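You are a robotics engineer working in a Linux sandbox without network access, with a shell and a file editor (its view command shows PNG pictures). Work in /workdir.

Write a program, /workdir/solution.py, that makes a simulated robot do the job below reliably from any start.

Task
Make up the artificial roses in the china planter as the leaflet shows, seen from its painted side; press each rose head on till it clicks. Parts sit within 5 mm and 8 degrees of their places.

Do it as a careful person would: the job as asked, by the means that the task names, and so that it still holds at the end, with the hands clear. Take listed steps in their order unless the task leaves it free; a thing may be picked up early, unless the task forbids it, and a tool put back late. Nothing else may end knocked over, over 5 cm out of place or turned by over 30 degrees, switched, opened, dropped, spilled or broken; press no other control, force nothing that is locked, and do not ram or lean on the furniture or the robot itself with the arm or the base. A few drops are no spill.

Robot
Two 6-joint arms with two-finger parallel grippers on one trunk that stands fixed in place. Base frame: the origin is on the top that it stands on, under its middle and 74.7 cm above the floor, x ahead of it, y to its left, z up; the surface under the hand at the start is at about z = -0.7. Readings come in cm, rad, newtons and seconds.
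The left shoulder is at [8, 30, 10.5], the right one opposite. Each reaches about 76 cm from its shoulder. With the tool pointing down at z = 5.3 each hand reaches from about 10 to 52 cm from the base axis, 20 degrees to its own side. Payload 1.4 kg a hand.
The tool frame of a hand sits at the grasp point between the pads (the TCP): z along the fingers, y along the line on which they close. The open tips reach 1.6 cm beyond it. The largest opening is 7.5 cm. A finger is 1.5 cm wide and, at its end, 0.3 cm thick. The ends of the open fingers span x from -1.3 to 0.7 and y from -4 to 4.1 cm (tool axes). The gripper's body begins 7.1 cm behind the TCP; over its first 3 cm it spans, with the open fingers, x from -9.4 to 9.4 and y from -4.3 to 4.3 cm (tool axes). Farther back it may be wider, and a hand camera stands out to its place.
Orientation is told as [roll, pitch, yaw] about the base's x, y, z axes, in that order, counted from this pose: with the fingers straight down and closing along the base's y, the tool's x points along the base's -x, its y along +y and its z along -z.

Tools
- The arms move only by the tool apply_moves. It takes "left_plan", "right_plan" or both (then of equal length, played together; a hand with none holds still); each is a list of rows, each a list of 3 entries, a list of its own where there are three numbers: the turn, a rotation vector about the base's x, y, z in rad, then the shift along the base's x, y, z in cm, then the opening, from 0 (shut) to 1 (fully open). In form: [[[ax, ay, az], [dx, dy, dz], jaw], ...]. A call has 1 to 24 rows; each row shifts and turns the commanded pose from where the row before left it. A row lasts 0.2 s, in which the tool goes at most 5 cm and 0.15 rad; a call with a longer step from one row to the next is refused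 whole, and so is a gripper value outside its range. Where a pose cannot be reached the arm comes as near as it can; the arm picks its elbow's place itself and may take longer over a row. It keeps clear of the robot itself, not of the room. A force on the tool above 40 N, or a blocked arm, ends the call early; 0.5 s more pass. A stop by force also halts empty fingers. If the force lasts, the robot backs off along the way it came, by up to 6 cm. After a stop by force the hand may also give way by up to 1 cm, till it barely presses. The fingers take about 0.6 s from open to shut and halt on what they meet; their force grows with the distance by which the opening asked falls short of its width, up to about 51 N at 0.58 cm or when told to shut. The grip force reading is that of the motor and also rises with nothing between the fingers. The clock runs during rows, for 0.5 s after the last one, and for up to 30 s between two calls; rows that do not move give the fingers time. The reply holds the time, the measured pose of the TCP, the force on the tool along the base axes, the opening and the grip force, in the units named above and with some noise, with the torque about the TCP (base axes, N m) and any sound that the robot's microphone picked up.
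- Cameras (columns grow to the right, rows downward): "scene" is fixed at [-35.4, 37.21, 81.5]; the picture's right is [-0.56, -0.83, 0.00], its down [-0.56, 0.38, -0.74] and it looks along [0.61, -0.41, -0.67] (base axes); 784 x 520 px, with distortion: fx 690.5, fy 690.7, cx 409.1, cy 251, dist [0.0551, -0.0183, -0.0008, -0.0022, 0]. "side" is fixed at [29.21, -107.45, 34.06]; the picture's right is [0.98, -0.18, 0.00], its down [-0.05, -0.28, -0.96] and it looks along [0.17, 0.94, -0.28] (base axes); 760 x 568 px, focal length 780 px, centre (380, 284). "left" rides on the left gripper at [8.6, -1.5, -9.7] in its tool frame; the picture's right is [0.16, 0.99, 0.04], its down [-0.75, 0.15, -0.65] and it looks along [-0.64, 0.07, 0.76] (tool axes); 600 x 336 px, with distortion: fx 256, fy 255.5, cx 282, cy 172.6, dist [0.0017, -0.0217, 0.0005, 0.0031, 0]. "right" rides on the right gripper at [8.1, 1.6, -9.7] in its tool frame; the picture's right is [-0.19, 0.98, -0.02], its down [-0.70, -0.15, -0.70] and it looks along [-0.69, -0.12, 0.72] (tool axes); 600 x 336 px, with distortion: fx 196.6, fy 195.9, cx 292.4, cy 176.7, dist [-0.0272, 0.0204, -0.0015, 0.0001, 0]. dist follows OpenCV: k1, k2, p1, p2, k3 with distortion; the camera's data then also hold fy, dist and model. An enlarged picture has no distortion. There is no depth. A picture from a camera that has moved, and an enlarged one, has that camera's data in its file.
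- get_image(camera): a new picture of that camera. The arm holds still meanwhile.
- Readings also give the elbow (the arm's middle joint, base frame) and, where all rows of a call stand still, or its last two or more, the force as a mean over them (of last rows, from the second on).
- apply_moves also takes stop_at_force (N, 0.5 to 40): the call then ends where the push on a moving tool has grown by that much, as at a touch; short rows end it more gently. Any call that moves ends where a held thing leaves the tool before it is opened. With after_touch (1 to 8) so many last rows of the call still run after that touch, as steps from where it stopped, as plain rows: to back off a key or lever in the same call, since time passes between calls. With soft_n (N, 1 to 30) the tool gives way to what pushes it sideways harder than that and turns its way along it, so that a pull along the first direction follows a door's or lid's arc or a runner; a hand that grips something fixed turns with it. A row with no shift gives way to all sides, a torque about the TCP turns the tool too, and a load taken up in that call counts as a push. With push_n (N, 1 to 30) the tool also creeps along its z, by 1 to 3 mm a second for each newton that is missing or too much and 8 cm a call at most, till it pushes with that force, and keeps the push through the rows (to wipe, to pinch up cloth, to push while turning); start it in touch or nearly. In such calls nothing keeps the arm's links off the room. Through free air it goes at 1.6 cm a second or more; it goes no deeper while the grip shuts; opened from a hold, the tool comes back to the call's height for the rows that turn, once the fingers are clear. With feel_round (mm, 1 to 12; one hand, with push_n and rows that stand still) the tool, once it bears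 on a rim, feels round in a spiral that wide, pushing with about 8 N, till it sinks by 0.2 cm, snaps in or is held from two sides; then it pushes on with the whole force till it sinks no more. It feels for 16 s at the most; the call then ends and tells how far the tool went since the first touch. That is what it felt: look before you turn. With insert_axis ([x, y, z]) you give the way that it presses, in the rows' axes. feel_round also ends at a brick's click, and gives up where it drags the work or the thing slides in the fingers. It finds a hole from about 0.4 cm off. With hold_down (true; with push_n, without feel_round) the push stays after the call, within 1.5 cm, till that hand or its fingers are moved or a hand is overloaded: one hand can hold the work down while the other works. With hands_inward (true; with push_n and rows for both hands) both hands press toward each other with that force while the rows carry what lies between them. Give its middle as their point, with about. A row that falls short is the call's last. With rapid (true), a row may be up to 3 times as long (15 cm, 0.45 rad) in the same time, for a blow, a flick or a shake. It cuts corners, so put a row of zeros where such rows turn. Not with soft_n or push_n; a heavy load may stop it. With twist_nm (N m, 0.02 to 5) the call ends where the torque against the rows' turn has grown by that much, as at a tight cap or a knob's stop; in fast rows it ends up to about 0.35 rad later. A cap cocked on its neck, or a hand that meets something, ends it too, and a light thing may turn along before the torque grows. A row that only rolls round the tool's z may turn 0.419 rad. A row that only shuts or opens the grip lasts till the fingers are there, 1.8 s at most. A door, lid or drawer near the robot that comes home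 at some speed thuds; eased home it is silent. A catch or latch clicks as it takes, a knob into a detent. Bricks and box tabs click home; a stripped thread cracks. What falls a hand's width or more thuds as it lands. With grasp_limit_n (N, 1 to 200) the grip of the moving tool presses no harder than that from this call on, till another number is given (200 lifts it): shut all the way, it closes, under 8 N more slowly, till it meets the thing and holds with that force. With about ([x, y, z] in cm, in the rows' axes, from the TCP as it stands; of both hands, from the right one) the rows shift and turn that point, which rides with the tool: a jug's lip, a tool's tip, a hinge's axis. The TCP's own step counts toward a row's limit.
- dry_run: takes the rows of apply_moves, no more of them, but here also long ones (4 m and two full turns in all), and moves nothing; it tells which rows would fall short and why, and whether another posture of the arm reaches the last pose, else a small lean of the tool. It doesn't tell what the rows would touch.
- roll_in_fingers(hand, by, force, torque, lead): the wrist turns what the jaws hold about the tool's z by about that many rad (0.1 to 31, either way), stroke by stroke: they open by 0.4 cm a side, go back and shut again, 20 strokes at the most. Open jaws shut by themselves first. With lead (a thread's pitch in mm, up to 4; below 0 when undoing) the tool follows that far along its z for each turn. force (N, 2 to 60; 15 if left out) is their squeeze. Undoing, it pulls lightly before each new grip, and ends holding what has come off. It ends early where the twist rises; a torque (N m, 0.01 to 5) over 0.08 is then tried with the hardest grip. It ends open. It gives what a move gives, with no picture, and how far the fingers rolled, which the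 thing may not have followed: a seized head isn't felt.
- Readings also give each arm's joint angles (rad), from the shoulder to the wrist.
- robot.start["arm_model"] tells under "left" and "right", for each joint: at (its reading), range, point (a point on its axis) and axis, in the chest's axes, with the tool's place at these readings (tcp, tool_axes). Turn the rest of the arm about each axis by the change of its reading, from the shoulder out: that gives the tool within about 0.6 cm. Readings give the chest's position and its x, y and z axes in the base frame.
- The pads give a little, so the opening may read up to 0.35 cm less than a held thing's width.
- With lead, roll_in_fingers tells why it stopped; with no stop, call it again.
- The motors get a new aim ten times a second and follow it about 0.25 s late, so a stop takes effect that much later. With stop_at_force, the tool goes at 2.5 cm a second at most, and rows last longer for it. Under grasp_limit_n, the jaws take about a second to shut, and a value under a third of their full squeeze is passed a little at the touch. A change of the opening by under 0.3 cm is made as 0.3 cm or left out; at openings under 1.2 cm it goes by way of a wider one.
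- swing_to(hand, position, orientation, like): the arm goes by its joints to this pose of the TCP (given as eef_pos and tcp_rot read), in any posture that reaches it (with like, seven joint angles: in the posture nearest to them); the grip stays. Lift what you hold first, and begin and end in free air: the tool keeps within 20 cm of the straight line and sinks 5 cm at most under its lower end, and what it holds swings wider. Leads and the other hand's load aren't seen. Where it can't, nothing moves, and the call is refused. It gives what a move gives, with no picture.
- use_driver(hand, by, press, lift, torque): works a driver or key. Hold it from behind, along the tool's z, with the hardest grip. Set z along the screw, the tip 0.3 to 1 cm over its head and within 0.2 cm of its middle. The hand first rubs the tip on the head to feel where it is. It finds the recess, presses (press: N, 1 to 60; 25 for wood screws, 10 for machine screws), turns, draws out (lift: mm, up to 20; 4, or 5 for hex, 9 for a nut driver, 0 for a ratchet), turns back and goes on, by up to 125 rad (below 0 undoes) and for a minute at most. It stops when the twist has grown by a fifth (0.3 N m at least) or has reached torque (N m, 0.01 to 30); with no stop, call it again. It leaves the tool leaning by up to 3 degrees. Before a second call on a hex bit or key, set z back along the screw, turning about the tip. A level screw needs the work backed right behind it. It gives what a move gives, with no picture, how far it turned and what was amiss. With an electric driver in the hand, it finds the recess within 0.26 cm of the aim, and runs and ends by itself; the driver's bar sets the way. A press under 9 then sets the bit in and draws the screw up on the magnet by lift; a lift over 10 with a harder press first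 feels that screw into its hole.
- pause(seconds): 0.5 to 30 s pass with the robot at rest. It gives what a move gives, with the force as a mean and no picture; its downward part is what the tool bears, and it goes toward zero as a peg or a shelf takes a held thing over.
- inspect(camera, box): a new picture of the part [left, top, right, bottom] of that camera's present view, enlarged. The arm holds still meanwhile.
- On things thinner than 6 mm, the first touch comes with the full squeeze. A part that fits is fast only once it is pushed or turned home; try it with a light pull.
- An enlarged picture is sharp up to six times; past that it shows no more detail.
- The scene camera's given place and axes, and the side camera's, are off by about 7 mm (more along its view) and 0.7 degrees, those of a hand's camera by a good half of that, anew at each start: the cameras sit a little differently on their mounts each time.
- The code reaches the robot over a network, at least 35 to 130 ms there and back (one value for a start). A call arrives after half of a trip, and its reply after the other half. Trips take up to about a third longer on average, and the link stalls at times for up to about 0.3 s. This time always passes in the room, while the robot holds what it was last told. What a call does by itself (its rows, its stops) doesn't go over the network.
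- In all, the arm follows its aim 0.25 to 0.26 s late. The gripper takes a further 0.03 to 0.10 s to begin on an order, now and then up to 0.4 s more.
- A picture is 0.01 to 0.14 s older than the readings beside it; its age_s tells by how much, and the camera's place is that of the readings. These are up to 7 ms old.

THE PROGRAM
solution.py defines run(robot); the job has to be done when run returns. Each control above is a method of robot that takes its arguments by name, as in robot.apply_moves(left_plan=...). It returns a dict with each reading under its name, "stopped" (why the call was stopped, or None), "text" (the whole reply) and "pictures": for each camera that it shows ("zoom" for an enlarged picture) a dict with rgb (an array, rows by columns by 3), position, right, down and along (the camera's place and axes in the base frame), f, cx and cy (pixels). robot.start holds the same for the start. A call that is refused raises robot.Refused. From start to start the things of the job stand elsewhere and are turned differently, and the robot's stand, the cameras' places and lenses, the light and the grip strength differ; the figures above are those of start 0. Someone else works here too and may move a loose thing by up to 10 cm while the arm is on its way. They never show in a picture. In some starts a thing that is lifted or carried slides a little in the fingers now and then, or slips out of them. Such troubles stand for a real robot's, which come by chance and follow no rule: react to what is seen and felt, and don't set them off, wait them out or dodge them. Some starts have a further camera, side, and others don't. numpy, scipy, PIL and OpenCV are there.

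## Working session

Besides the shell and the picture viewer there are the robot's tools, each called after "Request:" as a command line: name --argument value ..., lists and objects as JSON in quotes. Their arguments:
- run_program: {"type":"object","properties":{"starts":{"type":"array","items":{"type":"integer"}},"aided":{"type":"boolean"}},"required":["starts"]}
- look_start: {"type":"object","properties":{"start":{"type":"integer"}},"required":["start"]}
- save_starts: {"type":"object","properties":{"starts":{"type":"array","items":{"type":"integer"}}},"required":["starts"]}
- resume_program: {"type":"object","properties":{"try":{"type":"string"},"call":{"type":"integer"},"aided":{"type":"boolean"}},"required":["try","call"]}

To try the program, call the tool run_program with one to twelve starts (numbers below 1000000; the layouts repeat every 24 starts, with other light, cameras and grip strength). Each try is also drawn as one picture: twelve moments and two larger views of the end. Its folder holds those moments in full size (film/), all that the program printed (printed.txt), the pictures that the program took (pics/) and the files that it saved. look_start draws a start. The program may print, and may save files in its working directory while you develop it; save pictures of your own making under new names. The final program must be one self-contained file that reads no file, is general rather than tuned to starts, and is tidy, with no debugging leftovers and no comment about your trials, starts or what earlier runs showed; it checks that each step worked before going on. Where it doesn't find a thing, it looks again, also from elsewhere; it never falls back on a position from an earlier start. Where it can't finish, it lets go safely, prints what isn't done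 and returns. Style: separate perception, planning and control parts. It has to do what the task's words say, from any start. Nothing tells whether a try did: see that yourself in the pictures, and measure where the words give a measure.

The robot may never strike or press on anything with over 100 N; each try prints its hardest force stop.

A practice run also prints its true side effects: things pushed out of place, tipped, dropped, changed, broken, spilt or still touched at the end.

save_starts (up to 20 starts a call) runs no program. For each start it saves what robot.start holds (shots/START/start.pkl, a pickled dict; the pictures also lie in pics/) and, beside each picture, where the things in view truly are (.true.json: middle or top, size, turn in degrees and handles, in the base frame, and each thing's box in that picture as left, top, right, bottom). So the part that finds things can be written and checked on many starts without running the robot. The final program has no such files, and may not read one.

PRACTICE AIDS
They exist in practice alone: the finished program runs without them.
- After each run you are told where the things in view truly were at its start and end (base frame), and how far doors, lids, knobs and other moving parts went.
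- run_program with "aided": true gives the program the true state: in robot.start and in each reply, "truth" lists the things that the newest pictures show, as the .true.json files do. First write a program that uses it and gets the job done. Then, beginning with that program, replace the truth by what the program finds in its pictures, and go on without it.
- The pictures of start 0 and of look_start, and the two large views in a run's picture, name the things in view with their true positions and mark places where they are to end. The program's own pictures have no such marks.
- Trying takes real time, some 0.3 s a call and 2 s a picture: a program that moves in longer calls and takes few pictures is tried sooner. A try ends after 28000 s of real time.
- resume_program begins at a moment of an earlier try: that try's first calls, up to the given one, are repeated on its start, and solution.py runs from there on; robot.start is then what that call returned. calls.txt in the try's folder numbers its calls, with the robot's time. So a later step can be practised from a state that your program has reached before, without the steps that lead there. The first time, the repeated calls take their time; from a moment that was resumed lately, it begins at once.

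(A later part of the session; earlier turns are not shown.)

```bash
cd /workdir && cat src/75_skills.py
```

```text
class Fitter:
    """The hand work: takes parts, sets them down, and puts them into their places."""

    GAP = 0.45          # height over its base at which a part is lined up

    def __init__(self, station, inspector):
        self.station, self.inspector = station, inspector

    def pinch(self, arm, part, tool):
        """Brings the open fingers round a part and shuts them. Tells whether they got there.

        On a slant they only reach round a leaf's short hub if the lower one goes right down to the table. The leaf
        then tips between them, and would fall over if they opened for a lighter grip.
        """
        for distance in np.array([0.7, 0.3]) * HANDLING[part.kind].hover:
            arm.glide(backed(tool, distance))
            arm.settle(backed(tool, distance)[:3, 3], across=0.2, height=0.4, tries=2)
        slanted = part.kind == "leaf" and is_lying(part, self.station.floor) and abs(tool[2, 1]) > 0.2
        if slanted:
            arm.settle(backed(tool, 0.6)[:3, 3], across=0.12, height=0.2, tries=3)
            arm.nudge((tool - arm.pose)[:3, 3] - 0.2 * UP, weights=(1, 1, 1))
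        else:
            arm.settle(tool[:3, 3], across=0.1)
        arrived = length((arm.pose - tool)[:3, 3]) < (0.9 if slanted else 0.5)
        if arrived:
            arm.close_on(part, retries=0 if slanted else 5)
        return arrived

    def take(self, part, grasp, look=True):
        """Closes a hand on a part, as a rule after a last look at it."""
        if not np.isfinite(grasp.merit):
            raise Trouble(f"no hand can get at the {part.name}")
        station, arm, handling = self.station, grasp.arm, HANDLING[part.kind]
        note("take", part.name, grasp.merit, arm.hand, "tilt", np.arccos(-grasp.tool[2, 2]), grasp.tool[:3, 3], part.foot, None if grasp.spot is None else grasp.spot[:3, 3])
        if not station.other(arm).held:
            station.park(station.other(arm))
        station.move(arm, arm.chain.solve(backed(part.pose @ grasp.tool, handling.hover))[0])
        arm.set_opening(opening_for(part))
        if look:
            self.inspector.confirm(arm, part)
        tool = part.pose @ grasp.tool
        arrived = self.pinch(arm, part, tool)
        note("  grip", (arm.pose - tool)[:3, 3], arm.width, arm.force, arm.squeeze)
        if not (arrived and arm.grips(part)):
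            arm.failures.append(tool)
            raise Trouble(f"the fingers {'missed' if arrived else 'did not get to'} the {part.name}")
        closing = arm.pose[:3, 1]
        part.pose = shifted(tool @ inverse(grasp.tool), closing * (closing @ (arm.pose - tool)[:3, 3]))
        arm.hold(part)

    def lift(self, arm, height):
        """Raises a held part as far as the arm reaches. It is wiggled if it jams, and let go if that does not help."""
        part = arm.held
        for target in shifted(arm.pose, np.linspace(0, height, 2 + int(abs(height) / 2.5))[1:, None] * UP):
            if height > 0 and arm.chain.solve(target)[1] > -0.04:
                arm.glide(target)
                for radius in (1.2, 1.8):
                    if (target - arm.pose)[2, 3] > 1.3:
                        note("  wiggle", (arm.pose - target)[:3, 3], arm.force)
                        arm.wiggle(radius)
                if (target - arm.pose)[2, 3] > 1.3:
                    arm.reset_aim()
                    self.let_go(arm, part)
                    raise Trouble(f"the {part.name} did not come up")

    def let_go(self, arm, part):
        """Opens the fingers and draws them back."""
        least = arm.width + 0.8 if arm.held else arm.jaw * FULL_OPENING
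        arm.release()
        arm.set_opening(max(min(opening_for(part, RELEASE), arm.width + 2.4), least), rows=4)
        start = arm.pose
        for share in (0.4, 0.8):
            target = backed(start, share * HANDLING[part.kind].hover)
            if arm.chain.solve(target)[1] > -0.03:
                arm.glide(target)

    def carry(self, arm, routes, base=None):
        """Takes the held part to the start of the easiest of some routes. Gives that route's number."""
        station, part, tools = self.station, arm.held, routes @ inverse(arm.grip)
        space = station.space(arm, opening_for(part, RELEASE), [base], alone=True)
        q = arm.chain.solve(tools)[0]
        merit = place_comfort(space, part, routes, inverse(arm.grip)) - travel(q[:, 0], arm.joints) / 300
        best = int(merit.argmax())
        note("  carry", merit[best], q[best, -1])
        if not np.isfinite(merit[best]):
            raise Trouble(f"the {part.name} cannot be placed as it is held")
        station.park(station.other(arm))
        station.move(arm, q[best, 0])
        arm.reserved = [q[best, -1], arm.chain.solve(backed(tools[best, -1], HANDLING[part.kind].hover))[0]]
        return best

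    def set_down(self, arm, spot):
        """Leaves the held part on the table, in that pose or one that looks the same."""
        part = arm.held
        spots = (spot @ HANDLING[part.kind].spins)[:, None]
        spot = spots[self.carry(arm, shifted(spots, np.outer([4.0, 0.0], UP))), 0]
        arm.glide(shifted(spot, 1.5 * UP) @ inverse(arm.grip))
        for height in (0.9, 0.45, 0.1, -0.15):
            arm.settle(spot[:3, 3] + height * UP, arm.grip[:3, 3], 0.3, 0.1, 2)
            if part.foot[2] > spot[2, 3] + height + 0.25:
                break
        self.let_go(arm, part)
        if part.kind == "block":
            part.pose = toppled(part)

    def hand_over(self, grasp):
        """Holds a part out, and takes it with the other hand."""
        giver, part = grasp.arm, grasp.arm.held
        self.station.move(giver, giver.chain.solve(grasp.spot @ grasp.tool)[0])
        if self.inspector.examine(part):
            giver.hold(part)
        self.take(part, grasp.taker)
        self.let_go(giver, part)

    def lower_block(self, arm, step):
        for _ in range(3):
            choice, before = self.carry(arm, step.routes(), step.base), step.base.foot - step.part.foot
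            self.inspector.watch(arm, step)
            if length(step.base.foot - step.part.foot - before) < 2:
                break
        block, route = step.part, step.routes()[choice]
        corners = block.scale * block.shape.corners
        corner = apply(arm.grip, corners[apply(route[1], corners)[:, 2].argmin()])
        dip, *rest = route[1:] @ inverse(arm.grip)
        arm.glide(shifted(dip, 1.8 * UP))
        for height in (1.4, 0.0):
            arm.settle(apply(dip, corner) + height * UP, corner, 0.15, 0.2, 4)
        note("  dip", apply(arm.pose, corner) - apply(dip, corner), arm.force)
        if (apply(arm.pose, corner) - apply(dip, corner))[2] > 0.45:
            raise Trouble("the block's corner met the planter's rim")
        for tool in rest:
            arm.glide(tool)
            arm.settle(apply(tool, corner), corner, 0.5, 0.3, 1)
            note("  block", (arm.pose - tool)[:3, 3], arm.force)
        for _ in range(5):
            if arm.force[2] > 6 or step.sunk > step.depth - 0.5:
                break
            arm.slide(-0.6 * UP, 0.3)
            note("  down", step.depth - step.sunk, arm.force)
        if step.sunk < step.depth - 1.6:
            raise Trouble("the block stuck in the planter")

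    def line_up(self, arm, step):
        """Holds the part just over its base, in line with it."""
        for _ in range(4):
            goal = step.lined_up(-self.GAP)
            askew = length(rot_log((inverse(goal) @ step.part.pose)[:3, :3]))
            if askew > 0.3:
                raise Trouble(f"the {step.part.name} has turned in the fingers")
            if askew > 0.05 or length(goal[:3, 3] - step.part.foot) > 1:
                arm.glide(shifted(goal, 0.6 * UP) @ inverse(arm.grip))
            arm.settle(goal[:3, 3], arm.grip[:3, 3], 0.07)
            if not self.inspector.measure(arm, step):
                raise Trouble(f"the {step.part.name} was lost from sight")
            if step.offset < 0.15 and step.sunk < -0.1:
                return
        if step.offset > 0.6:
            raise Trouble(f"the {step.part.name} could not be brought over the {step.base.name}")

    def enter(self, arm, step):
        """Tries the part's foot lightly on its base till it goes in, lining it up anew each time."""
        for _ in range(7):
            self.line_up(arm, step)
            foot, axis = arm.grip[:3, 3], step.base.axis
            arm.settle(step.mouth + 0.27 * axis, foot, 0.04, 0.12, 4)
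            for depth in (0.3, 0.6):
                note("  enter", (step.part.foot - step.mouth + step.sunk * axis)[:2], step.sunk)
                arm.nudge(step.mouth - depth * axis - step.part.foot, foot)
                if step.sunk < depth - 0.24:
                    break
            else:
                return
            note("  MISS", step.sunk, step.offset, arm.force)
            arm.nudge((step.sunk + self.GAP) * axis, foot)
        raise Trouble(f"the {step.part.name} did not find the {step.base.name}")

    def sink(self, arm, step):
        """Lowers a stem or a leaf along its base's axis, in steps that each have to be reached."""
        for depth in np.linspace(step.sunk, step.depth - 0.12, 2 + int(abs(step.depth - step.sunk)))[1:]:
            inside = min(depth / 2, step.part.shape.bulk[0])
            arm.settle(step.mouth - (depth - inside) * step.base.axis, apply(arm.grip, UP * inside), 0.12, 0.2, 3)
            note("  sink", depth, step.sunk, step.offset, arm.force)
            if step.sunk < depth - 0.3:
                break
        if step.sunk < 2.0:
            raise Trouble(f"the {step.part.name} stuck on the {step.base.name}")
        if self.inspector.measure(arm, step) and step.offset > 0.6:
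            raise Trouble(f"the {step.part.name} went past the {step.base.name}")

    def straighten(self, arm, step):
        """Stands a stem plumb in its hole, by the part that is on it.

        A rose that has clicked tilts with it, and is taken a little past plumb to bring the stem's foot back too.
        """
        stem, plumb, pivot, sunk = step.base, self.station.plumb, step.pivot, step.sunk
        stem.pose = turned(stem.pose, rot_between(stem.axis, plumb), pivot if self.station.leans(stem) else stem.top)
        target = step.mouth - sunk * plumb
        if step.clicked:
            back = target - step.part.foot
            target = target + 0.35 * back / max(1.0, length(back) / 0.5)
            arm.set_opening(0.0, LIGHT_GRIP, 2)
            arm.glide(turned(arm.pose, rot_between(unit(step.part.foot - pivot), unit(target - pivot)), pivot))
            note("  back", back)
        arm.settle(target, arm.grip[:3, 3], 0.08, 0.15, 3)
        note("  straight", step.part.foot - target, step.sunk, arm.force)

    def press(self, arm, step):
        """Presses a rose on, a little harder each time, till it clicks. It is rocked too, since askew it cannot."""
        link, foot, grip_force = self.station.link, arm.grip[:3, 3], HANDLING["rose"].force
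        for hardest in (HARDEST_PRESS / 2, HARDEST_PRESS):
            push = arm.presser(foot)
            for force in np.arange(LIGHTEST_PRESS, hardest + 1, 3.5):
                if link.clicked or step.sunk > step.depth + 0.8:
                    break
                push(force, grasp_limit_n=float(np.clip(1.5 * force, grip_force, 45)))
                note("  press", force, step.sunk, step.offset, arm.force, link.sounds)
            push(0.4 * force)
            if not link.clicked:
                push(LIGHTEST_PRESS, grasp_limit_n=float(grip_force))
                arm.rock(foot, 0.09)
                push = arm.presser(foot)
            push(0.0)
            step.clicked = link.clicked
            if step.clicked:
                return
        raise Trouble(f"the {step.part.name} did not click")

    def ease_off(self, arm, step):
        """Draws a rose off its stem bit by bit. If it clicks only now, it is brought back down with the stem."""
        start, foot = step.part.foot, arm.grip[:3, 3]
        for height in (0.5, 1.0, 1.5):
            arm.settle(start + height * UP, foot, 0.3, 0.2, 2)
            step.clicked = self.station.link.clicked
            if step.clicked:
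                note("  late click", height)
                arm.settle(start, foot, 0.15, 0.15, 4)
                self.straighten(arm, step)
                return

    def set_right(self, step, angle):
        """Takes a stem by its rose, turns it by as much of an angle as the arm can, and stands it plumb."""
        step.part.pose = step.seat
        planner = GraspPlanner(self.station, step)
        while (grasp := planner.turning(angle)).merit < CRAMPED and abs(angle) > 0.25:
            angle *= 0.6
        self.take(step.part, grasp, look=False)
        arm, start, pivot = grasp.arm, grasp.arm.pose, step.part.foot
        for share in np.linspace(0, 1, 1 + math.ceil((abs(angle) - 0.05) / 0.25))[1:]:
            arm.glide(turned(start, rot_z(share * angle), pivot))
        self.straighten(arm, step)
        self.let_go(arm, step.part)

    def place(self, arm, step):
        """Puts the held part into its place, and lets go of it."""
        kind = step.part.kind
        if kind == "block":
            self.lower_block(arm, step)
        elif step.engaged:
            arm.glide(step.lined_up(step.sunk - 0.1) @ inverse(arm.grip))
        else:
            self.carry(arm, step.routes(), step.base)
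            self.inspector.watch(arm, step)
            self.enter(arm, step)
        if kind == "rose":
            self.straighten(arm, step)
            self.press(arm, step)
        elif kind != "block":
            self.sink(arm, step)
        if step.base.kind == "stem":
            self.straighten(arm, step)
        self.let_go(arm, step.part)


class Job:
    """Takes the leaflet's steps in their order, checks each, and puts right what went wrong."""

    ATTEMPTS, REVIEWS = 12, 8
    TRIES_PER_GRASP = {"block": 1, "stem": 4, "leaf": 2, "rose": 2}

    def __init__(self, robot):
        self.station, self.steps = Station(robot), []
        self.inspector = self.fitter = self.busy_with = None

    @property
    def holder(self):
        return next((arm for arm in self.station.arms if arm.held), None)

    def step_of(self, part):
        return next(step for step in self.steps if step.part is part)

    def prepare(self):
        station = self.station
        station.rise()
        leaflet = LeafletReader(station)
        leaflet.calibrate(7)
        self.inspector = Inspector(station, leaflet)
        self.fitter = Fitter(station, self.inspector)
        leaflet.calibrate(4)
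        self.inspector.take_stock()
        self.steps = plan_steps(station.parts, leaflet.colours())

    def assemble(self):
        for step in self.steps:
            if not step.done:
                self.take_step(step)

    def find_askew(self):
        """The steps of those roses whose stem leans or whose leaf has turned, each with that turn."""
        leaves = {step.base: step for step in self.steps if step.part.kind == "leaf"}
        for step in self.steps:
            if step.part.kind == "rose":
                leans = self.inspector.leans(step)
                twist = self.inspector.twist(leaves[step.base]) if step.base in leaves else 0.0
                if leans or abs(twist) > 0.09:
                    yield step, twist

    def review(self):
        """Looks at the stems once more, since pressing a rose on may turn or tilt them, and sets them right."""
        for rounds_left in range(self.REVIEWS, -1, -1):
            askew = list(self.find_askew())
            if not askew:
                return
            for step, twist in askew:
                if not rounds_left:
                    raise Trouble(f"the stem of the {step.part.name} stays a little askew")
                try:
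                    self.fitter.set_right(step, -twist)
                except SETBACKS as raised:
                    note("TROUBLE", raised)
                    self.clear_hands(step.part)

    def take_step(self, step):
        """Tries a step till its part is seen to sit in its place."""
        trouble, failures, self.busy_with, self.station.link.sounds = None, 0, step.part, ""
        for _ in range(self.ATTEMPTS):
            try:
                if trouble:
                    self.recover(step, failures)
                trouble = None
                if self.holder or not step.seated:
                    self.attempt(step)
                if step.seated:
                    step.done = True
                    return
            except SETBACKS as raised:
                note("TROUBLE", raised)
                trouble, failures = raised, failures + 1
            finally:
                for arm in self.station.arms:
                    arm.reserved = []
        raise trouble or Trouble(f"the {step.part.name} would not stay in its place")

    def attempt(self, step):
        """Puts the step's part in its place, or at least where it is better to be had."""
        arm = self.holder or self.fetch(step)
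        if arm:
            self.fitter.place(arm, step)
            self.inspector.check(step)

    def fetch(self, step):
        """Takes the step's part and gives the arm that holds it, or None if a part had to be moved first."""
        station, part = self.station, step.part
        later = self.steps[self.steps.index(step):]
        for k, other in enumerate(later):
            if k and other.part.kind in ("leaf", "rose") and part.kind != "block":
                grasp = GraspPlanner(station, other, [each.preview() for each in later[:k]]).clearing()
                if grasp:
                    return self.relay(other.part, grasp)
        grasp = GraspPlanner(station, step).choose()
        for twin in [other.part for other in later[1:] if other.part.name == part.name and not step.engaged]:
            part.pose, twin.pose = twin.pose, part.pose
            other = GraspPlanner(station, step).direct()
            if other.merit > grasp.merit:
                grasp = other
            else:
                part.pose, twin.pose = twin.pose, part.pose
        if grasp.spot is not None:
            return self.relay(part, grasp)
        self.busy_with = part
        self.fitter.take(part, grasp)
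        if part.kind == "block":
            station.bare_spots += list(part.at(grid(HOLES[1:4], [0], [0])))
        if part.kind == "block" or not step.engaged:
            self.fitter.lift(grasp.arm, HANDLING[part.kind].lift + step.sunk * step.engaged)
        return grasp.arm

    def relay(self, part, grasp):
        """Moves a part to a better spot on the table, or into the other hand. Gives the arm that can go on with it."""
        self.busy_with = part
        self.fitter.take(part, grasp)
        self.fitter.lift(grasp.arm, HANDLING[part.kind].lift)
        if grasp.taker is None:
            self.fitter.set_down(grasp.arm, grasp.spot)
        else:
            self.fitter.hand_over(grasp)
            if grasp.taker.merit > -4:
                return grasp.taker.arm
            self.put_away(grasp.taker.arm)
        self.inspector.locate(part)
        return None

    def clear_hands(self, part):
        """Draws back a hand that is empty in a tight spot, or that holds a rose which has clicked."""
        step = self.step_of(part)
        for arm in self.station.arms:
            arm.reset_aim()
            if arm.held and part.kind == "rose" and step.offset < 1.5 and not step.clicked:
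                self.fitter.ease_off(arm, step)
            wedged = not arm.held and self.station.space(arm).clearance(arm.joints)[0] < 0.5
            if wedged or (arm.held and step.clicked):
                self.fitter.let_go(arm, part)

    def recover(self, step, failures):
        """Gets the hands clear after trouble, and looks where things are."""
        step.clicked = step.part.kind == "rose" and self.station.link.clicked
        self.clear_hands(self.busy_with)
        station, arm, part = self.station, self.holder, self.busy_with
        if arm:
            self.fitter.lift(arm, 3.5 + (step.sunk if step.offset < 3 else station.floor + 1.5 - part.foot[2]))
            if failures % self.TRIES_PER_GRASP[part.kind] == 0 or part is not step.part or part.axis[2] < 0.5:
                self.put_away(arm)
        if step.base.kind == "stem":
            step.base.pose = self.step_of(step.base).seat
        if not self.holder:
            self.inspector.retrace(self.step_of(part))
        if failures % 2 == 0 or part.kind == "block":
            self.inspector.track(step.planter, [each.part for each in self.steps if each.done])

    def put_away(self, arm):
        """Sets the held part down on a free spot."""
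        planner = GraspPlanner(self.station, self.step_of(arm.held))
        self.fitter.set_down(arm, planner.parking(arm, inverse(arm.grip)))

    def finish(self):
        """Puts down what is held, takes the hands clear, and tells what is left undone."""
        for arm in sorted(self.station.arms, key=lambda arm: not arm.held) * 2:
            try:
                if arm.held:
                    self.put_away(arm)
                self.station.park(arm)
            except SETBACKS as trouble:
                print(f"While clearing away: {trouble}")
        for step in self.steps:
            if not step.done:
                print(f"Not done: the {step.part.name} is not in its place")


def run(robot):
    job = Job(robot)
    try:
        job.prepare()
        job.assemble()
        job.review()
    except SETBACKS as trouble:
        print(f"The roses are not made up: {trouble}")
    job.finish()
```

```bash
cd /workdir && cat src/45_grasp.py
```

```text
# ---- Grasps, and the routes by which the parts go into their places ----

class Handling:
    """How a kind of part is handled.

    The fingers open by play beyond its width, and hold it when they close to between least and most. The hand
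    comes in from hover cm behind, and lifts the part by lift. The part looks the same after any of its spins.
    """

    def __init__(self, width, least, most, play, force, hover, lift, spins):
        self.width, self.least, self.most, self.play = width, least, most, play
        self.force, self.hover, self.lift = force, hover, lift
        self.spins = pose(rot_z(np.linspace(0, 2 * math.pi, spins, endpoint=False)))


HANDLING = {"block": Handling(5.1, 4.0, 6.6, play=2.0, force=40, hover=4.5, lift=4.0, spins=2),
            "stem": Handling(0.66, 0.12, 1.35, play=1.9, force=20, hover=6.0, lift=4.5, spins=24),
            "leaf": Handling(1.27, 0.4, 1.95, play=1.3, force=4, hover=4.0, lift=4.0, spins=2),
            "rose": Handling(4.7, 0.6, 5.4, play=1.6, force=20, hover=4.5, lift=4.0, spins=24)}
LIGHTEST_PRESS, HARDEST_PRESS, LIGHT_GRIP = 4.0, 32.0, 3.0
APPROACHES = 2.5, 1.1   # heights over its base at which a part is first looked at: as a rule, and at long reach
CRAMPED = -15.0         # merit of a grasp that is only a last resort
TIPPING = 0.45          # lean from which the block drops upright
RELEASE = 0.65          # share of their play that the fingers open to let go


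def opening_for(part, share=1.0):
    handling = HANDLING[part.kind]
    width = BLOCK[2] if part.kind == "block" and abs(part.axis[2]) < 0.7 else handling.width
    return min(width * part.scale + share * handling.play, FULL_OPENING)


def grasp_styles(part):
    """Ways to hold a part: the tool's poses in its frame, their merits, and which are fit to assemble it with."""
    if part.kind == "block":
        styles = grid(np.arange(-0.45, 0.56, 0.1), [0], [0], np.linspace(-4, 4, 5), [BLOCK[2] - 0.35], [0])
        tilt, turn, lean, x, z, depth = styles.T
        merit = -np.abs(tilt - 0.15) - 0.25 * np.abs(x)
    elif part.kind == "leaf":
        tilts = np.arange(-0.3, 0.71, 0.1)
        styles = np.vstack([grid(tilts, np.linspace(-0.6, 0.6, 7), [0], [0], [1.25], [0.9]),
                            grid(tilts[5:], [-1.45, -1.15, -0.85, 0.85, 1.15, 1.45], [0], [0], [1.7], [0.9]),
                            grid(tilts[2::2], [-0.5, 0, 0.5], [-0.55, -0.3, 0.3, 0.55], [0], [1.15, 1.5], [0.9])])
        tilt, turn, lean, x, z, depth = styles.T
        merit = -np.abs(tilt - 0.45) - np.minimum(3 * turn ** 4, 1.2) - 2.6 * z * np.abs(lean)
    elif part.kind == "rose":
        styles = grid(np.r_[np.arange(-0.45, 0.85, 0.075), 1.0, 1.2, 1.4, 1.6, 1.8], [0], [0], [0], [2.15], [0.5])
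        tilt, turn, lean, x, z, depth = styles.T
        merit = -3 * np.abs(tilt - 0.6)
    else:
        height = STEM_HEIGHT[part.name]
        levels = np.arange(8.0, min(height - 1.1, 14.5), 1.2)
        styles = np.vstack([grid(np.arange(0.1, 1.15, 0.13), [0], [0], [0], levels, [0.4]),
                            grid([1.1, 1.25, 1.4], [0], [0], [0], levels, [1.3])])
        styles = styles[(height - styles[:, 4]) * part.scale * np.cos(styles[:, 0]) < 6.0]
        tilt, turn, lean, x, z, depth = styles.T
        merit = -0.15 * np.clip(z * part.scale + 14 * tilt - 18, 0, 4) - 0.4 * np.abs(tilt - 0.45) - (depth > 1)
    proper = (lean == 0) & (np.abs(turn) < 0.7) & ((tilt < 0.9) | (part.kind == "stem"))
    return styled_tools(part, styles), merit, proper


def passing_styles(part):
    """The tool's poses for a hand that holds a part out by its foot, and for the hand that takes it over."""
    if part.kind == "stem":
        styles = (grid(np.outer([1, -1], np.arange(1.1, 2.2, 0.2)).ravel(), [0], [0], [0], [1.5, 3.0], [1.3]),
                  grid([0.3, 0.5, 0.7], [0], [0], [0], [STEM_HEIGHT[part.name] / 2 + 3.5], [0.4]))
    elif part.kind == "leaf":
        styles = (grid(np.arange(-0.3, 0.7, 0.15), [0], [math.pi], [0], [-0.15], [0.9]),
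                  grid([0.1, 0.25], [0], [0], [0], [1.8], [0.9]))
    else:
        styles = (grid(np.arange(-0.45, 0.7, 0.15), [0], math.pi + np.array([-0.4, 0, 0.4]), [0], [0.3], [0.9]),
                  grid([0.3, 0.45, 0.6], [0], [0], [0], [2.15], [0.5]))
    return [styled_tools(part, each) for each in styles]


def styled_tools(part, styles):
    """Tool poses from rows of tilt, turn, lean, the pinched point's x and z, and its depth beyond the TCP."""
    tilt, turn, lean, x, z, depth = styles.T
    R = rot_x(lean) @ tool_rotation(turn, tilt)
    return pose(R, part.scale * np.c_[x, 0 * x, z] - depth[:, None] * R[:, :, 2])


def backed(tool, distance):
    return tool @ pose(position=(0, 0, -distance))


def block_routes(planter):
    """The block dips a corner into the planter, feels for the end wall and levels out, then for the side wall."""
    steps = np.array([[0.1, 0.3, 1.2, 0.6, 3.0], [0.1, 0.3, 1.2, 0.6, -0.7], [0.1, 0.3, -0.5, 0.6, -0.9],
                      [0.0, 0.3, -0.7, 0.6, -1.0], [0.0, 0.3, -0.2, -0.2, -1.0], [0.0, 0.0, 0.0, -0.6, -1.3],
                      [0.0, 0.0, 0.0, -0.3, -2.4], [0.0, 0.0, 0.0, 0.0, -3.6]])
    pitch, roll, short_x, short_y, height = steps.T
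    routes = []
    for end, side in grid([1, -1], [1, -1]):
        corner = planter.scale * BLOCK / 2 * [end, side, 0] + 0.7 * UP
        R = rot_y(end * pitch) @ rot_x(-side * roll)
        places = corner + np.c_[-end * short_x, -side * short_y, height + planter.scale * PLANTER[2]]
        routes += [planter.pose @ pose(R, places - R @ corner) @ spin for spin in HANDLING["block"].spins]
    return np.array(routes)


class Step:
    """One part going into or onto its base, at a place along the planter."""

    DEPTHS = {"block": PLANTER[2] - PLANTER_FLOOR, "stem": BLOCK[2], "leaf": COLLAR_DEPTH + 0.15,
              "rose": SOCKET_DEPTH}

    def __init__(self, part, base, planter, along=0.0):
        self.part, self.base, self.planter, self.along = part, base, planter, along
        self.clicked = self.done = False

    @property
    def depth(self):
        return self.DEPTHS[self.part.kind] * self.part.scale

    @property
    def mouth(self):
        """Where the part's foot meets the base."""
        if self.part.kind != "stem":
            return self.base.top
        holes = self.base.at(grid(HOLES, [0], [BLOCK[2]]))
        return holes[length(holes - self.planter.at((self.along, 0, 0))).argmin()]

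    @property
    def pivot(self):
        """The point about which a stem that is the base rocks in its hole."""
        return self.base.at(UP * BLOCK[2] / 2)

    @property
    def upright(self):
        return rot_z(bearing(self.planter.pose[:3, 0]) + math.pi / 2 * (self.part.kind == "leaf"))

    @property
    def seat(self):
        return pose(rot_between(UP, self.base.axis) @ self.upright, self.mouth - self.depth * self.base.axis)

    @property
    def sunk(self):
        """How far the part's foot is below the mouth."""
        return (self.mouth - self.part.foot) @ self.base.axis

    @property
    def offset(self):
        """How far the part's foot is beside the line along which it goes in."""
        return length(self.mouth - self.sunk * self.base.axis - self.part.foot)

    @property
    def twist(self):
        if self.part.kind not in ("block", "leaf"):
            return 0.0
        return wrap(bearing(self.upright.T @ self.part.pose[:3, 0]), math.pi)

    @property
    def engaged(self):
        return self.offset < 0.9 and -0.2 < self.sunk < self.depth + 1 and self.part.axis[2] > 0.9

    @property
    def seated(self):
        return (self.engaged and self.sunk > self.depth - 0.45 and abs(self.twist) < 0.085
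                and (self.clicked or self.part.kind != "rose"))

    def lined_up(self, depth):
        """The pose nearest to the part's own in which it is in line with its base, its foot at that depth."""
        R = rot_z(-self.twist) @ self.part.pose[:3, :3]
        return pose(rot_between(R[:, 2], self.base.axis) @ R, self.mouth - depth * self.base.axis)

    def routes(self):
        """Each way to the seat, as a run of the part's poses."""
        if self.part.kind == "block":
            return block_routes(self.base)
        seats = (self.seat @ HANDLING[self.part.kind].spins)[:, None]
        return np.vstack([shifted(seats, np.outer([self.depth + over, self.depth, 0], self.base.axis))
                          for over in APPROACHES])

    def preview(self):
        """A stand-in for the part where it will be in the end."""
        height = PLANTER_FLOOR
        if self.base.kind == "stem":
            height += STEM_HEIGHT[self.base.name] - self.DEPTHS[self.part.kind]
        return Part(self.part.name, pose(self.upright, self.planter.at((self.along, 0, height))), self.part.scale)


def plan_steps(parts, colours):
    """The leaflet's steps. The planter's x axis runs from left to right as seen from its painted side."""
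    planter, block, *loose = parts

    def take(name):
        return loose.pop([part.name for part in loose].index(name))

    stems = [take(name) for name in STEM_ROW]
    return ([Step(block, planter, planter)]
            + [Step(stems[k], block, planter, HOLES[k]) for k in (2, 1, 3, 0, 4)]
            + [Step(take("leaf"), stems[k], planter, HOLES[k]) for k in (1, 3, 2)]
            + [Step(take(colours[k] + " rose"), stems[k], planter, HOLES[k]) for k in (0, 4, 1, 3, 2)])


def comfort(space, tools):
    """How well an arm gets through runs of tool poses: below CRAMPED barely, minus infinity not at all."""
    q, room = space.chain.solve(tools)
    room = room.min(-1)
    merit, kept = np.full(room.shape, -np.inf), room > -0.035
    if kept.any():
        q, room = q[kept], room[kept]
        gap, under, _ = np.hstack([space.gaps(batch.reshape(-1, 6)) for batch in np.array_split(q, 1 + len(q) // 200)])
        gap = np.minimum(gap, 5 * (under + 0.35)).reshape(len(q), -1).min(1)
        strain = 0.05 / np.maximum(room, 0.01) + 0.6 / np.maximum(gap + 0.2, 0.1)
        strain -= 100 * np.minimum(room, 0) + 40 * np.minimum(gap + 0.1, 0)
        strain += 0.15 * (q[:, -1, 4:] ** 2).sum(1) + 3 * np.maximum(np.abs(q[..., 4]).max(1) - 0.9, 0)
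        strain += 1.5 * np.maximum(1.15 - q[:, -1, 2], 0)
        merit[kept] = np.where(gap > -0.5, CRAMPED * ((gap < 0.1) | (room < 0.035)) - strain, -np.inf)
    return merit


def pick_comfort(space, part, tools):
    """A rose may roll, and is best taken with the fingers closing on a level line. What has failed is avoided."""
    handling = HANDLING[part.kind]
    run = [backed(tools, share * handling.hover) for share in (1, 0.5)] + [shifted(tools, handling.lift * UP), tools]
    merit = comfort(space, np.stack(run, -3)) - 4 * np.abs(tools[..., 2, 1]) * (part.kind == "rose")
    for failure in space.failures:
        near = length((tools - failure)[..., :3, 3]) < 1.5
        merit -= 2.0 * (near & (np.abs(tools[..., :3, 1] @ failure[:3, 1]) > 0.95))
    return merit


def place_comfort(space, part, routes, grips):
    """The hand's camera should see where the part goes in, and a rose's route has to leave the wrist room to press."""
    tools = routes @ grips
    away = [backed(tools[..., -1:, :, :], share * HANDLING[part.kind].hover) for share in (0.4, 0.8)]
    merit = comfort(space, np.concatenate([*away, tools], -3))
    sight = np.linspace(routes[:, 1, :3, 3], (tools[..., 1, :, :] @ space.mount)[..., :3, 3], 14)[2:]
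    merit -= 1.5 * np.clip(1.2 - space.distance(sight).min(0), 0, 1.2)
    merit -= routes[0, 0, 2, 3] - routes[:, 0, 2, 3]
    if part.kind == "rose":
        q = space.chain.solve(tools[..., -1, :, :])[0]
        links = space.chain.links(q)
        lever = np.cross(links[3][..., :3, 1], links[-1][..., :3, 3] - links[3][..., :3, 3])[..., 2]
        pressed = q[..., 3] - lever * HARDEST_PRESS / 100 / JOINT_STIFFNESS[3]
        merit -= 8 * np.maximum(pressed - space.chain.high[3], 0)
    return merit


class Grasp:
    """An arm and the tool's pose in the part's frame.

    With a spot, the part is only to be moved there; a taker is the grasp that takes it over at that spot.
    """

    def __init__(self, merit=-np.inf, arm=None, tool=None, spot=None, taker=None):
        self.merit, self.arm, self.tool, self.spot, self.taker = merit, arm, tool, spot, taker


class GraspPlanner:
    """Chooses the arm and grasp for a step, and a place to set the part down on the way if that is needed.

    coming are parts that will stand in the planter by the time that the step is taken.
    """

    def __init__(self, station, step, coming=()):
        self.station, self.step, self.part, self.coming = station, step, step.part, coming
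        self.spins, without = HANDLING[step.part.kind].spins, [step.part, step.base] if step.engaged else [step.part]
        self.grips, self.merit, self.proper = grasp_styles(step.part)
        self.now, self.then = ({arm: station.space(arm, opening_for(step.part), without, True, extra)
                                for arm in station.arms} for extra in ((), coming))
        for space in (*self.now.values(), *self.then.values()):
            space.floor = min(station.floor, self.part.at(self.part.shape.corners)[:, 2].min() + 0.1)

    def placing(self, arm, grips):
        """The merit of each grip for putting the part in its place."""
        step, routes = self.step, self.step.routes()
        if self.coming:
            routes = step.preview().pose @ inverse(step.seat) @ routes
        space = self.station.space(arm, opening_for(self.part, RELEASE), [self.part, step.base], True,
                                   [part for part in self.coming if length((part.foot - routes[0, -1, :3, 3])[:2]) > 1])
        return place_comfort(space, self.part, routes, grips[:, None, None]).max(1)

    def onward(self):
        """For each arm, the merit of each style of grasp for assembling the part."""
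        merits = {arm: np.where(self.proper, self.merit, -np.inf) for arm in self.station.arms}
        for arm, merit in merits.items():
            merit[self.proper] += self.placing(arm, self.grips[self.proper])
        return merits

    def reach(self, arm, places, count):
        """For each place of the part, the best of the count best styles there: total merit and tool pose."""
        styles = np.argsort(-self.onward[arm])[:count]
        grasps = (self.spins @ self.grips[styles, None]).reshape(-1, 4, 4)
        totals = pick_comfort(self.then[arm], self.part, places[:, None] @ grasps)
        totals += np.repeat(self.onward[arm][styles], len(self.spins))
        return totals.max(1), grasps[totals.argmax(1)]

    def every_grasp(self):
        """All ways to get hold of the part, also those by its foot."""
        return (self.spins @ np.vstack([self.grips, passing_styles(self.part)[0]])[:, None]).reshape(-1, 4, 4)

    def direct(self):
        """The best grasp for taking the part straight to its seat."""
        plans = [(*self.reach(arm, self.part.pose[None], 99), arm) for arm in self.station.arms]
        merit, tool, arm = max(plans, key=lambda plan: plan[0][0])
        return Grasp(merit[0], arm, tool[0])

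    def free_spots(self, rest, count):
        """Poses in which the part, turned by rest, could be left on the table, with a merit for spots known as bare."""
        station, part = self.station, self.part
        points = np.vstack([RANDOM.uniform([12, -45, 0], [55, 45, 0], (count, 3)), *station.bare_spots * 8])
        spots = pose(rot_z(RANDOM.uniform(-math.pi, math.pi, len(points))), points * [1, 1, 0] + station.floor * UP)
        lowest = np.r_[rest[:2, 2] * part.shape.bulk[0],
                       (part.shape.corners @ rest[2]).min() - 0.5 * (part.kind == "stem")]
        spots, balls = spots @ pose(rest, -part.scale * lowest), part.balls()
        centres = apply(spots, balls[:, :3])
        to_robot = np.min([length(centres - ball[:3]) - ball[3] for ball in STAND_BALLS], axis=0)
        gap = (np.minimum(self.then[station.arms[0]].distance(centres), to_robot - 2.0) - balls[:, 3]).min(1)
        free = (gap > 2.0) & within(station.table, points, 8.0)
        return spots[free], 0.5 * (np.arange(len(points)) >= count)[free] - 0.5

    def parking(self, arm, tool):
        """The best spot for leaving the part with that grip on it: flat if the hand can, else at a slant."""
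        flats = (np.array(FLAT_POSES[self.part.kind])[:, None] @ self.spins[:, :3, :3]).reshape(-1, 3, 3)
        flat = flats[(flats @ tool[:3, 2])[:, 2].argmin()]
        best = -np.inf, None
        for slant in (0.0, 0.3, 0.6, 0.9):
            spots, merit = self.free_spots(rot_exp(slant * rot_log(rot_between(flat @ tool[:3, 2], -UP))) @ flat, 400)
            merit += pick_comfort(self.then[arm], self.part, spots @ tool) - 10 * slant
            if merit.max() >= best[0]:
                best = merit.max(), spots[merit.argmax()]
        return best[1]

    def detour(self):
        """The best grasp for moving the part to a spot from which it can be taken to its seat."""
        spots, worth = self.free_spots(FLAT_POSES[self.part.kind][0], 260)
        worth += np.max([self.reach(arm, spots, max(24 // len(self.spins), 2))[0] for arm in self.now], axis=0)
        order, best = np.argsort(-worth)[:60], Grasp()
        for arm, space in self.now.items():
            grasps = self.spins @ self.grips[:, None]
            picks = pick_comfort(space, self.part, self.part.pose @ grasps) + 0.5 * self.merit[:, None]
            for style in np.argsort(-picks.max(1))[:5]:
                downs = pick_comfort(space, self.part, spots[order, None] @ grasps[style]).max(1)
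                totals = worth[order] + picks[style].max() + 0.5 * downs - 0.4
                if totals.max() > best.merit:
                    best = Grasp(totals.max(), arm, grasps[style, picks[style].argmax()], spots[order[totals.argmax()]])
        return best

    def handover(self, giver):
        """The best grasp for holding the part out, best over bare table, to the other hand, which turns it upright."""
        part, taker = self.part, self.station.other(giver)
        gives, takes = passing_styles(part)
        gives = (self.spins @ gives[:, None]).reshape(-1, 4, 4)
        picks = pick_comfort(self.now[giver], part, part.pose @ gives)
        give, spins = gives[picks.argmax()], self.spins[::max(len(self.spins) // 6, 1)]
        onward = np.repeat(np.maximum(self.placing(taker, takes), -5.0), len(spins))
        takes = (spins @ takes[:, None]).reshape(-1, 4, 4)
        spots = pose(Rotation.random(3000, RANDOM).as_matrix(), RANDOM.uniform([20, -15, 22], [45, 15, 36], (3000, 3)))
        offers = picks.max() + pick_comfort(self.now[giver], part, spots @ give)
        offers[self.now[giver].distance(spots[:, :3, 3]) < 2 * part.shape.bulk[0] + 7] -= 5
        offers[self.now[giver].distance(spots[:, :3, 3] * [1, 1, 0]) < 7] -= 1
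        order = np.argsort(-offers)[:400]
        totals = offers[order, None] + pick_comfort(self.now[taker], part, spots[order, None] @ takes) + onward
        best = Grasp()
        for k in np.argsort(-totals.max(1))[:60]:
            spot, style = spots[order[k]], totals[k].argmax()
            giver.reserved = [giver.chain.solve(spot @ give)[0]]
            space = self.station.space(taker, opening_for(part), [part], True)
            merit = offers[order[k]] + onward[style] + pick_comfort(space, part, (spot @ takes[style])[None])[0]
            if merit > best.merit:
                best = Grasp(merit, giver, give, spot, Grasp(onward[style], taker, takes[style]))
        giver.reserved = []
        return best

    def rescue(self, arm):
        """The best grasp for just getting the part away from where it lies, even if that brushes other loose parts."""
        station, part, grasps = self.station, self.part, self.every_grasp
        loose = [other for other in station.parts[2:] if is_lying(other, station.floor)]
        clear, brushing = (pick_comfort(space, part, part.pose @ grasps)
                           for space in (self.now[arm], station.space(arm, opening_for(part), [part, *loose], True)))
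        picks = np.maximum(clear, brushing + CRAMPED)
        return Grasp(CRAMPED + picks.max(), arm, grasps[picks.argmax()], self.parking(arm, grasps[picks.argmax()]))

    def access(self, spaces):
        """The merit of the easiest way to get hold of the part in these spaces."""
        return max(pick_comfort(space, self.part, self.part.pose @ self.every_grasp).max() for space in spaces.values())

    def clearing(self):
        """A grasp for moving the part away now, if the coming parts would shut it in; else None."""
        later = self.access(self.then)
        if later > -1.8 or later >= self.access(self.now) - 0.2:
            return None
        if (grasp := self.detour()).merit > CRAMPED:
            return grasp
        if later < CRAMPED:
            grasp = max(map(self.rescue, self.station.arms), key=lambda grasp: grasp.merit)
            return grasp if grasp.merit > 2 * CRAMPED else None
        return None

    def turning(self, angle):
        """The best grasp for turning the part about its axis where it is."""
        grasps = (self.spins @ self.grips[:, None]).reshape(-1, 4, 4)
        tools = self.part.pose @ pose(rot_z(np.linspace(0, angle, 4)))[:, None] @ grasps
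        merits = {arm: pick_comfort(space, self.part, tools).min(0) for arm, space in self.now.items()}
        arm = max(merits, key=lambda arm: merits[arm].max())
        return Grasp(merits[arm].max(), arm, grasps[merits[arm].argmax()])

    def righting(self):
        """The best grasp for tipping a block that has fallen on its side, so that it drops upright."""
        block, best, side = self.part, Grasp(), np.sign(self.part.pose[2, 1])
        lying = pose(rot_x(-side * math.pi / 2), block.scale * np.r_[0, side * (BLOCK[1] / 2 - BLOCK[2]), BLOCK[2] / 2])
        grasps = lying @ (self.spins @ self.grips[:, None]).reshape(-1, 4, 4)
        spots, worth = self.free_spots(rot_x(side * TIPPING), 1200)
        uprights = pose(rot_z(bearing(spots[:, :3, 0])), spots[:, :3, 3] * [1, 1, 0] + self.station.floor * UP)
        worth += np.max([self.reach(arm, uprights, 12)[0] for arm in self.now], axis=0)
        for arm, space in self.now.items():
            totals = pick_comfort(space, block, block.pose @ grasps) + np.repeat(self.merit, len(self.spins))
            totals = totals + pick_comfort(space, block, spots[:, None] @ grasps) + worth[:, None]
            if totals.max(initial=-np.inf) > best.merit:
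                spot, grasp = np.unravel_index(totals.argmax(), totals.shape)
                best = Grasp(totals.max(), arm, grasps[grasp], spots[spot])
        return best

    def choose(self):
        """The best way to go on. Moving the part first can only help as far as picking it up is what is hard."""
        if self.part.kind == "block" and self.part.axis[2] < 0.7:
            return self.righting()
        grasps, kind = [self.direct()], self.part.kind
        placing = max(merit.max() for merit in self.onward.values())
        if not self.step.engaged:
            if grasps[0].merit < min(placing - 1.2, -2.3) and kind != "stem":
                grasps.append(self.detour())
            if all(grasp.merit < placing + CRAMPED for grasp in grasps) and kind != "block":
                ways = [self.handover, self.rescue] if is_lying(self.part, self.station.floor) else [self.handover]
                for grasp in [way(arm) for way in ways for arm in self.station.arms]:
                    grasp.merit += placing
                    grasps.append(grasp)
        return max(grasps, key=lambda grasp: grasp.merit)
```

View /workdir/runs/079_start320/film.png

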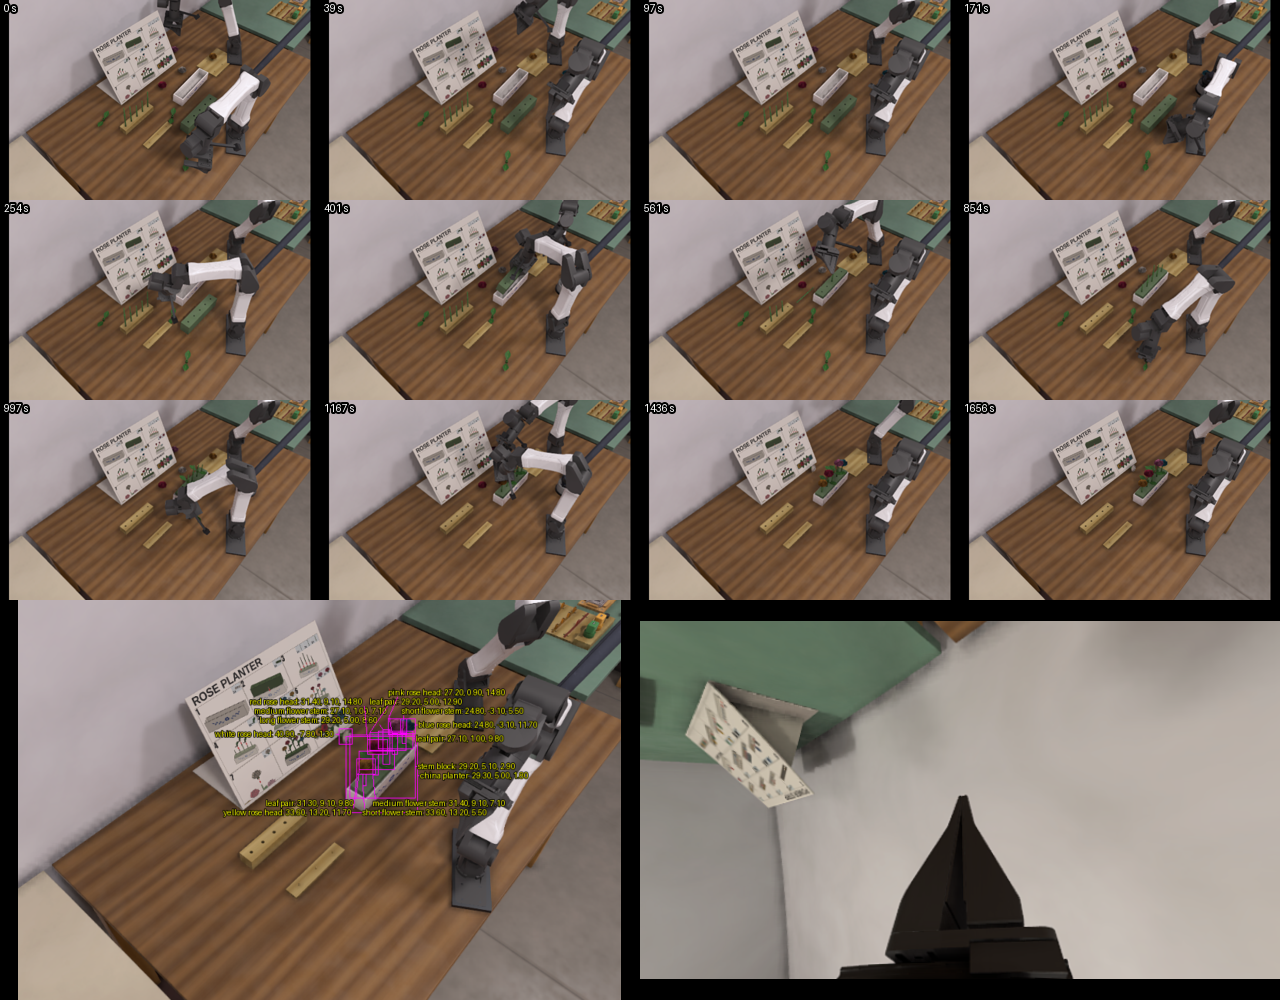

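```bash
cd /workdir && grep -n "" runs/079_start320/notes.txt | awk -F: '{print}' | grep -E "^[0-9]+:(8[89][0-9]|9[0-9][0-9]|10[0-9][0-9]) " | cut -c1-260 | tail -50; tail -30 runs/079_start320/notes.txt | cut -c1-260
```

```text
[1419|120|932] white rose [0.32, 0.18, 0.1] [0.61]
[1420|120|932] white rose [0.36, 0.24, 0.09] [0.61, 0.58]
[1426|121|936]   place white rose 1.05 0.93 [42.21 -7.81  1.53] [-1.   -0.    0.04] 1.0
[1430|125|936] TROUBLE no hand can get at the white rose
[1438|126|942]   place white rose 1.19 0.97 [42.25 -7.81  1.54] [-1.    0.    0.04] 1.0
[1447|130|946]   place planter 1.86 [0.89 0.76] 0.91 [29.19  5.03 -0.36] [0. 0. 1.]
[1451|134|946] TROUBLE no hand can get at the white rose
[1459|135|952]   place white rose 1.24 0.89 [42.2  -7.79  1.5 ] [-1.    0.01  0.04] 1.0
[1463|139|952] TROUBLE no hand can get at the white rose
[1471|140|958]   place white rose 1.17 0.94 [42.25 -7.83  1.54] [-1.    0.04  0.03] 1.0
[1480|144|962]   place planter 1.92 [0.72 0.88] 0.91 [29.13  5.05 -0.49] [-0.  0.  1.]
[1483|147|962] TROUBLE no hand can get at the white rose
[1493|148|968]   place white rose 1.37 0.96 [42.24 -7.91  1.62] [-1.    0.06  0.  ] 1.0
[1497|152|968] TROUBLE no hand can get at the white rose
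[1504|153|974]   place white rose 1.21 0.9 [42.22 -7.92  1.66] [-1.    0.05  0.  ] 1.0
[1513|157|978]   place planter 1.89 [0.82 0.7 ] 0.77 [29.17  5.11 -0.5 ] [-0.  0.  1.]
[1516|160|978] TROUBLE no hand can get at the white rose
[1525|161|984]   place white rose 1.25 0.94 [42.27 -7.93  1.65] [-1.    0.06  0.  ] 1.0
[1528|165|984] TROUBLE no hand can get at the white rose
[1536|166|990]   place white rose 1.19 1.0 [42.24 -7.87  1.64] [-1.    0.04  0.01] 1.0
[1545|170|994]   place planter 1.97 [0.78 0.88] 0.93 [29.11  5.13 -0.59] [-0.  0.  1.]
[1549|173|994] TROUBLE no hand can get at the white rose
[1559|174|1000]   place white rose 1.29 0.93 [42.27 -7.94  1.63] [-1.    0.06 -0.  ] 1.0
[1562|178|1000] TROUBLE no hand can get at the white rose
[1570|179|1006]   place white rose 1.2 0.83 [42.27 -7.94  1.63] [-1.    0.06  0.  ] 1.0
[1581|182|1011]   place planter 1.81 [0.89 0.86] 0.9 [29.09  4.97 -0.48] [-0.  0.  1.]
[1585|186|1011] TROUBLE no hand can get at the white rose
[1596|187|1017]   place white rose 1.09 0.99 [42.38 -7.96  1.61] [-1.    0.04  0.  ] 1.0
[1599|190|1017] TROUBLE no hand can get at the white rose
[1604|190|1018] END 329 MB
```

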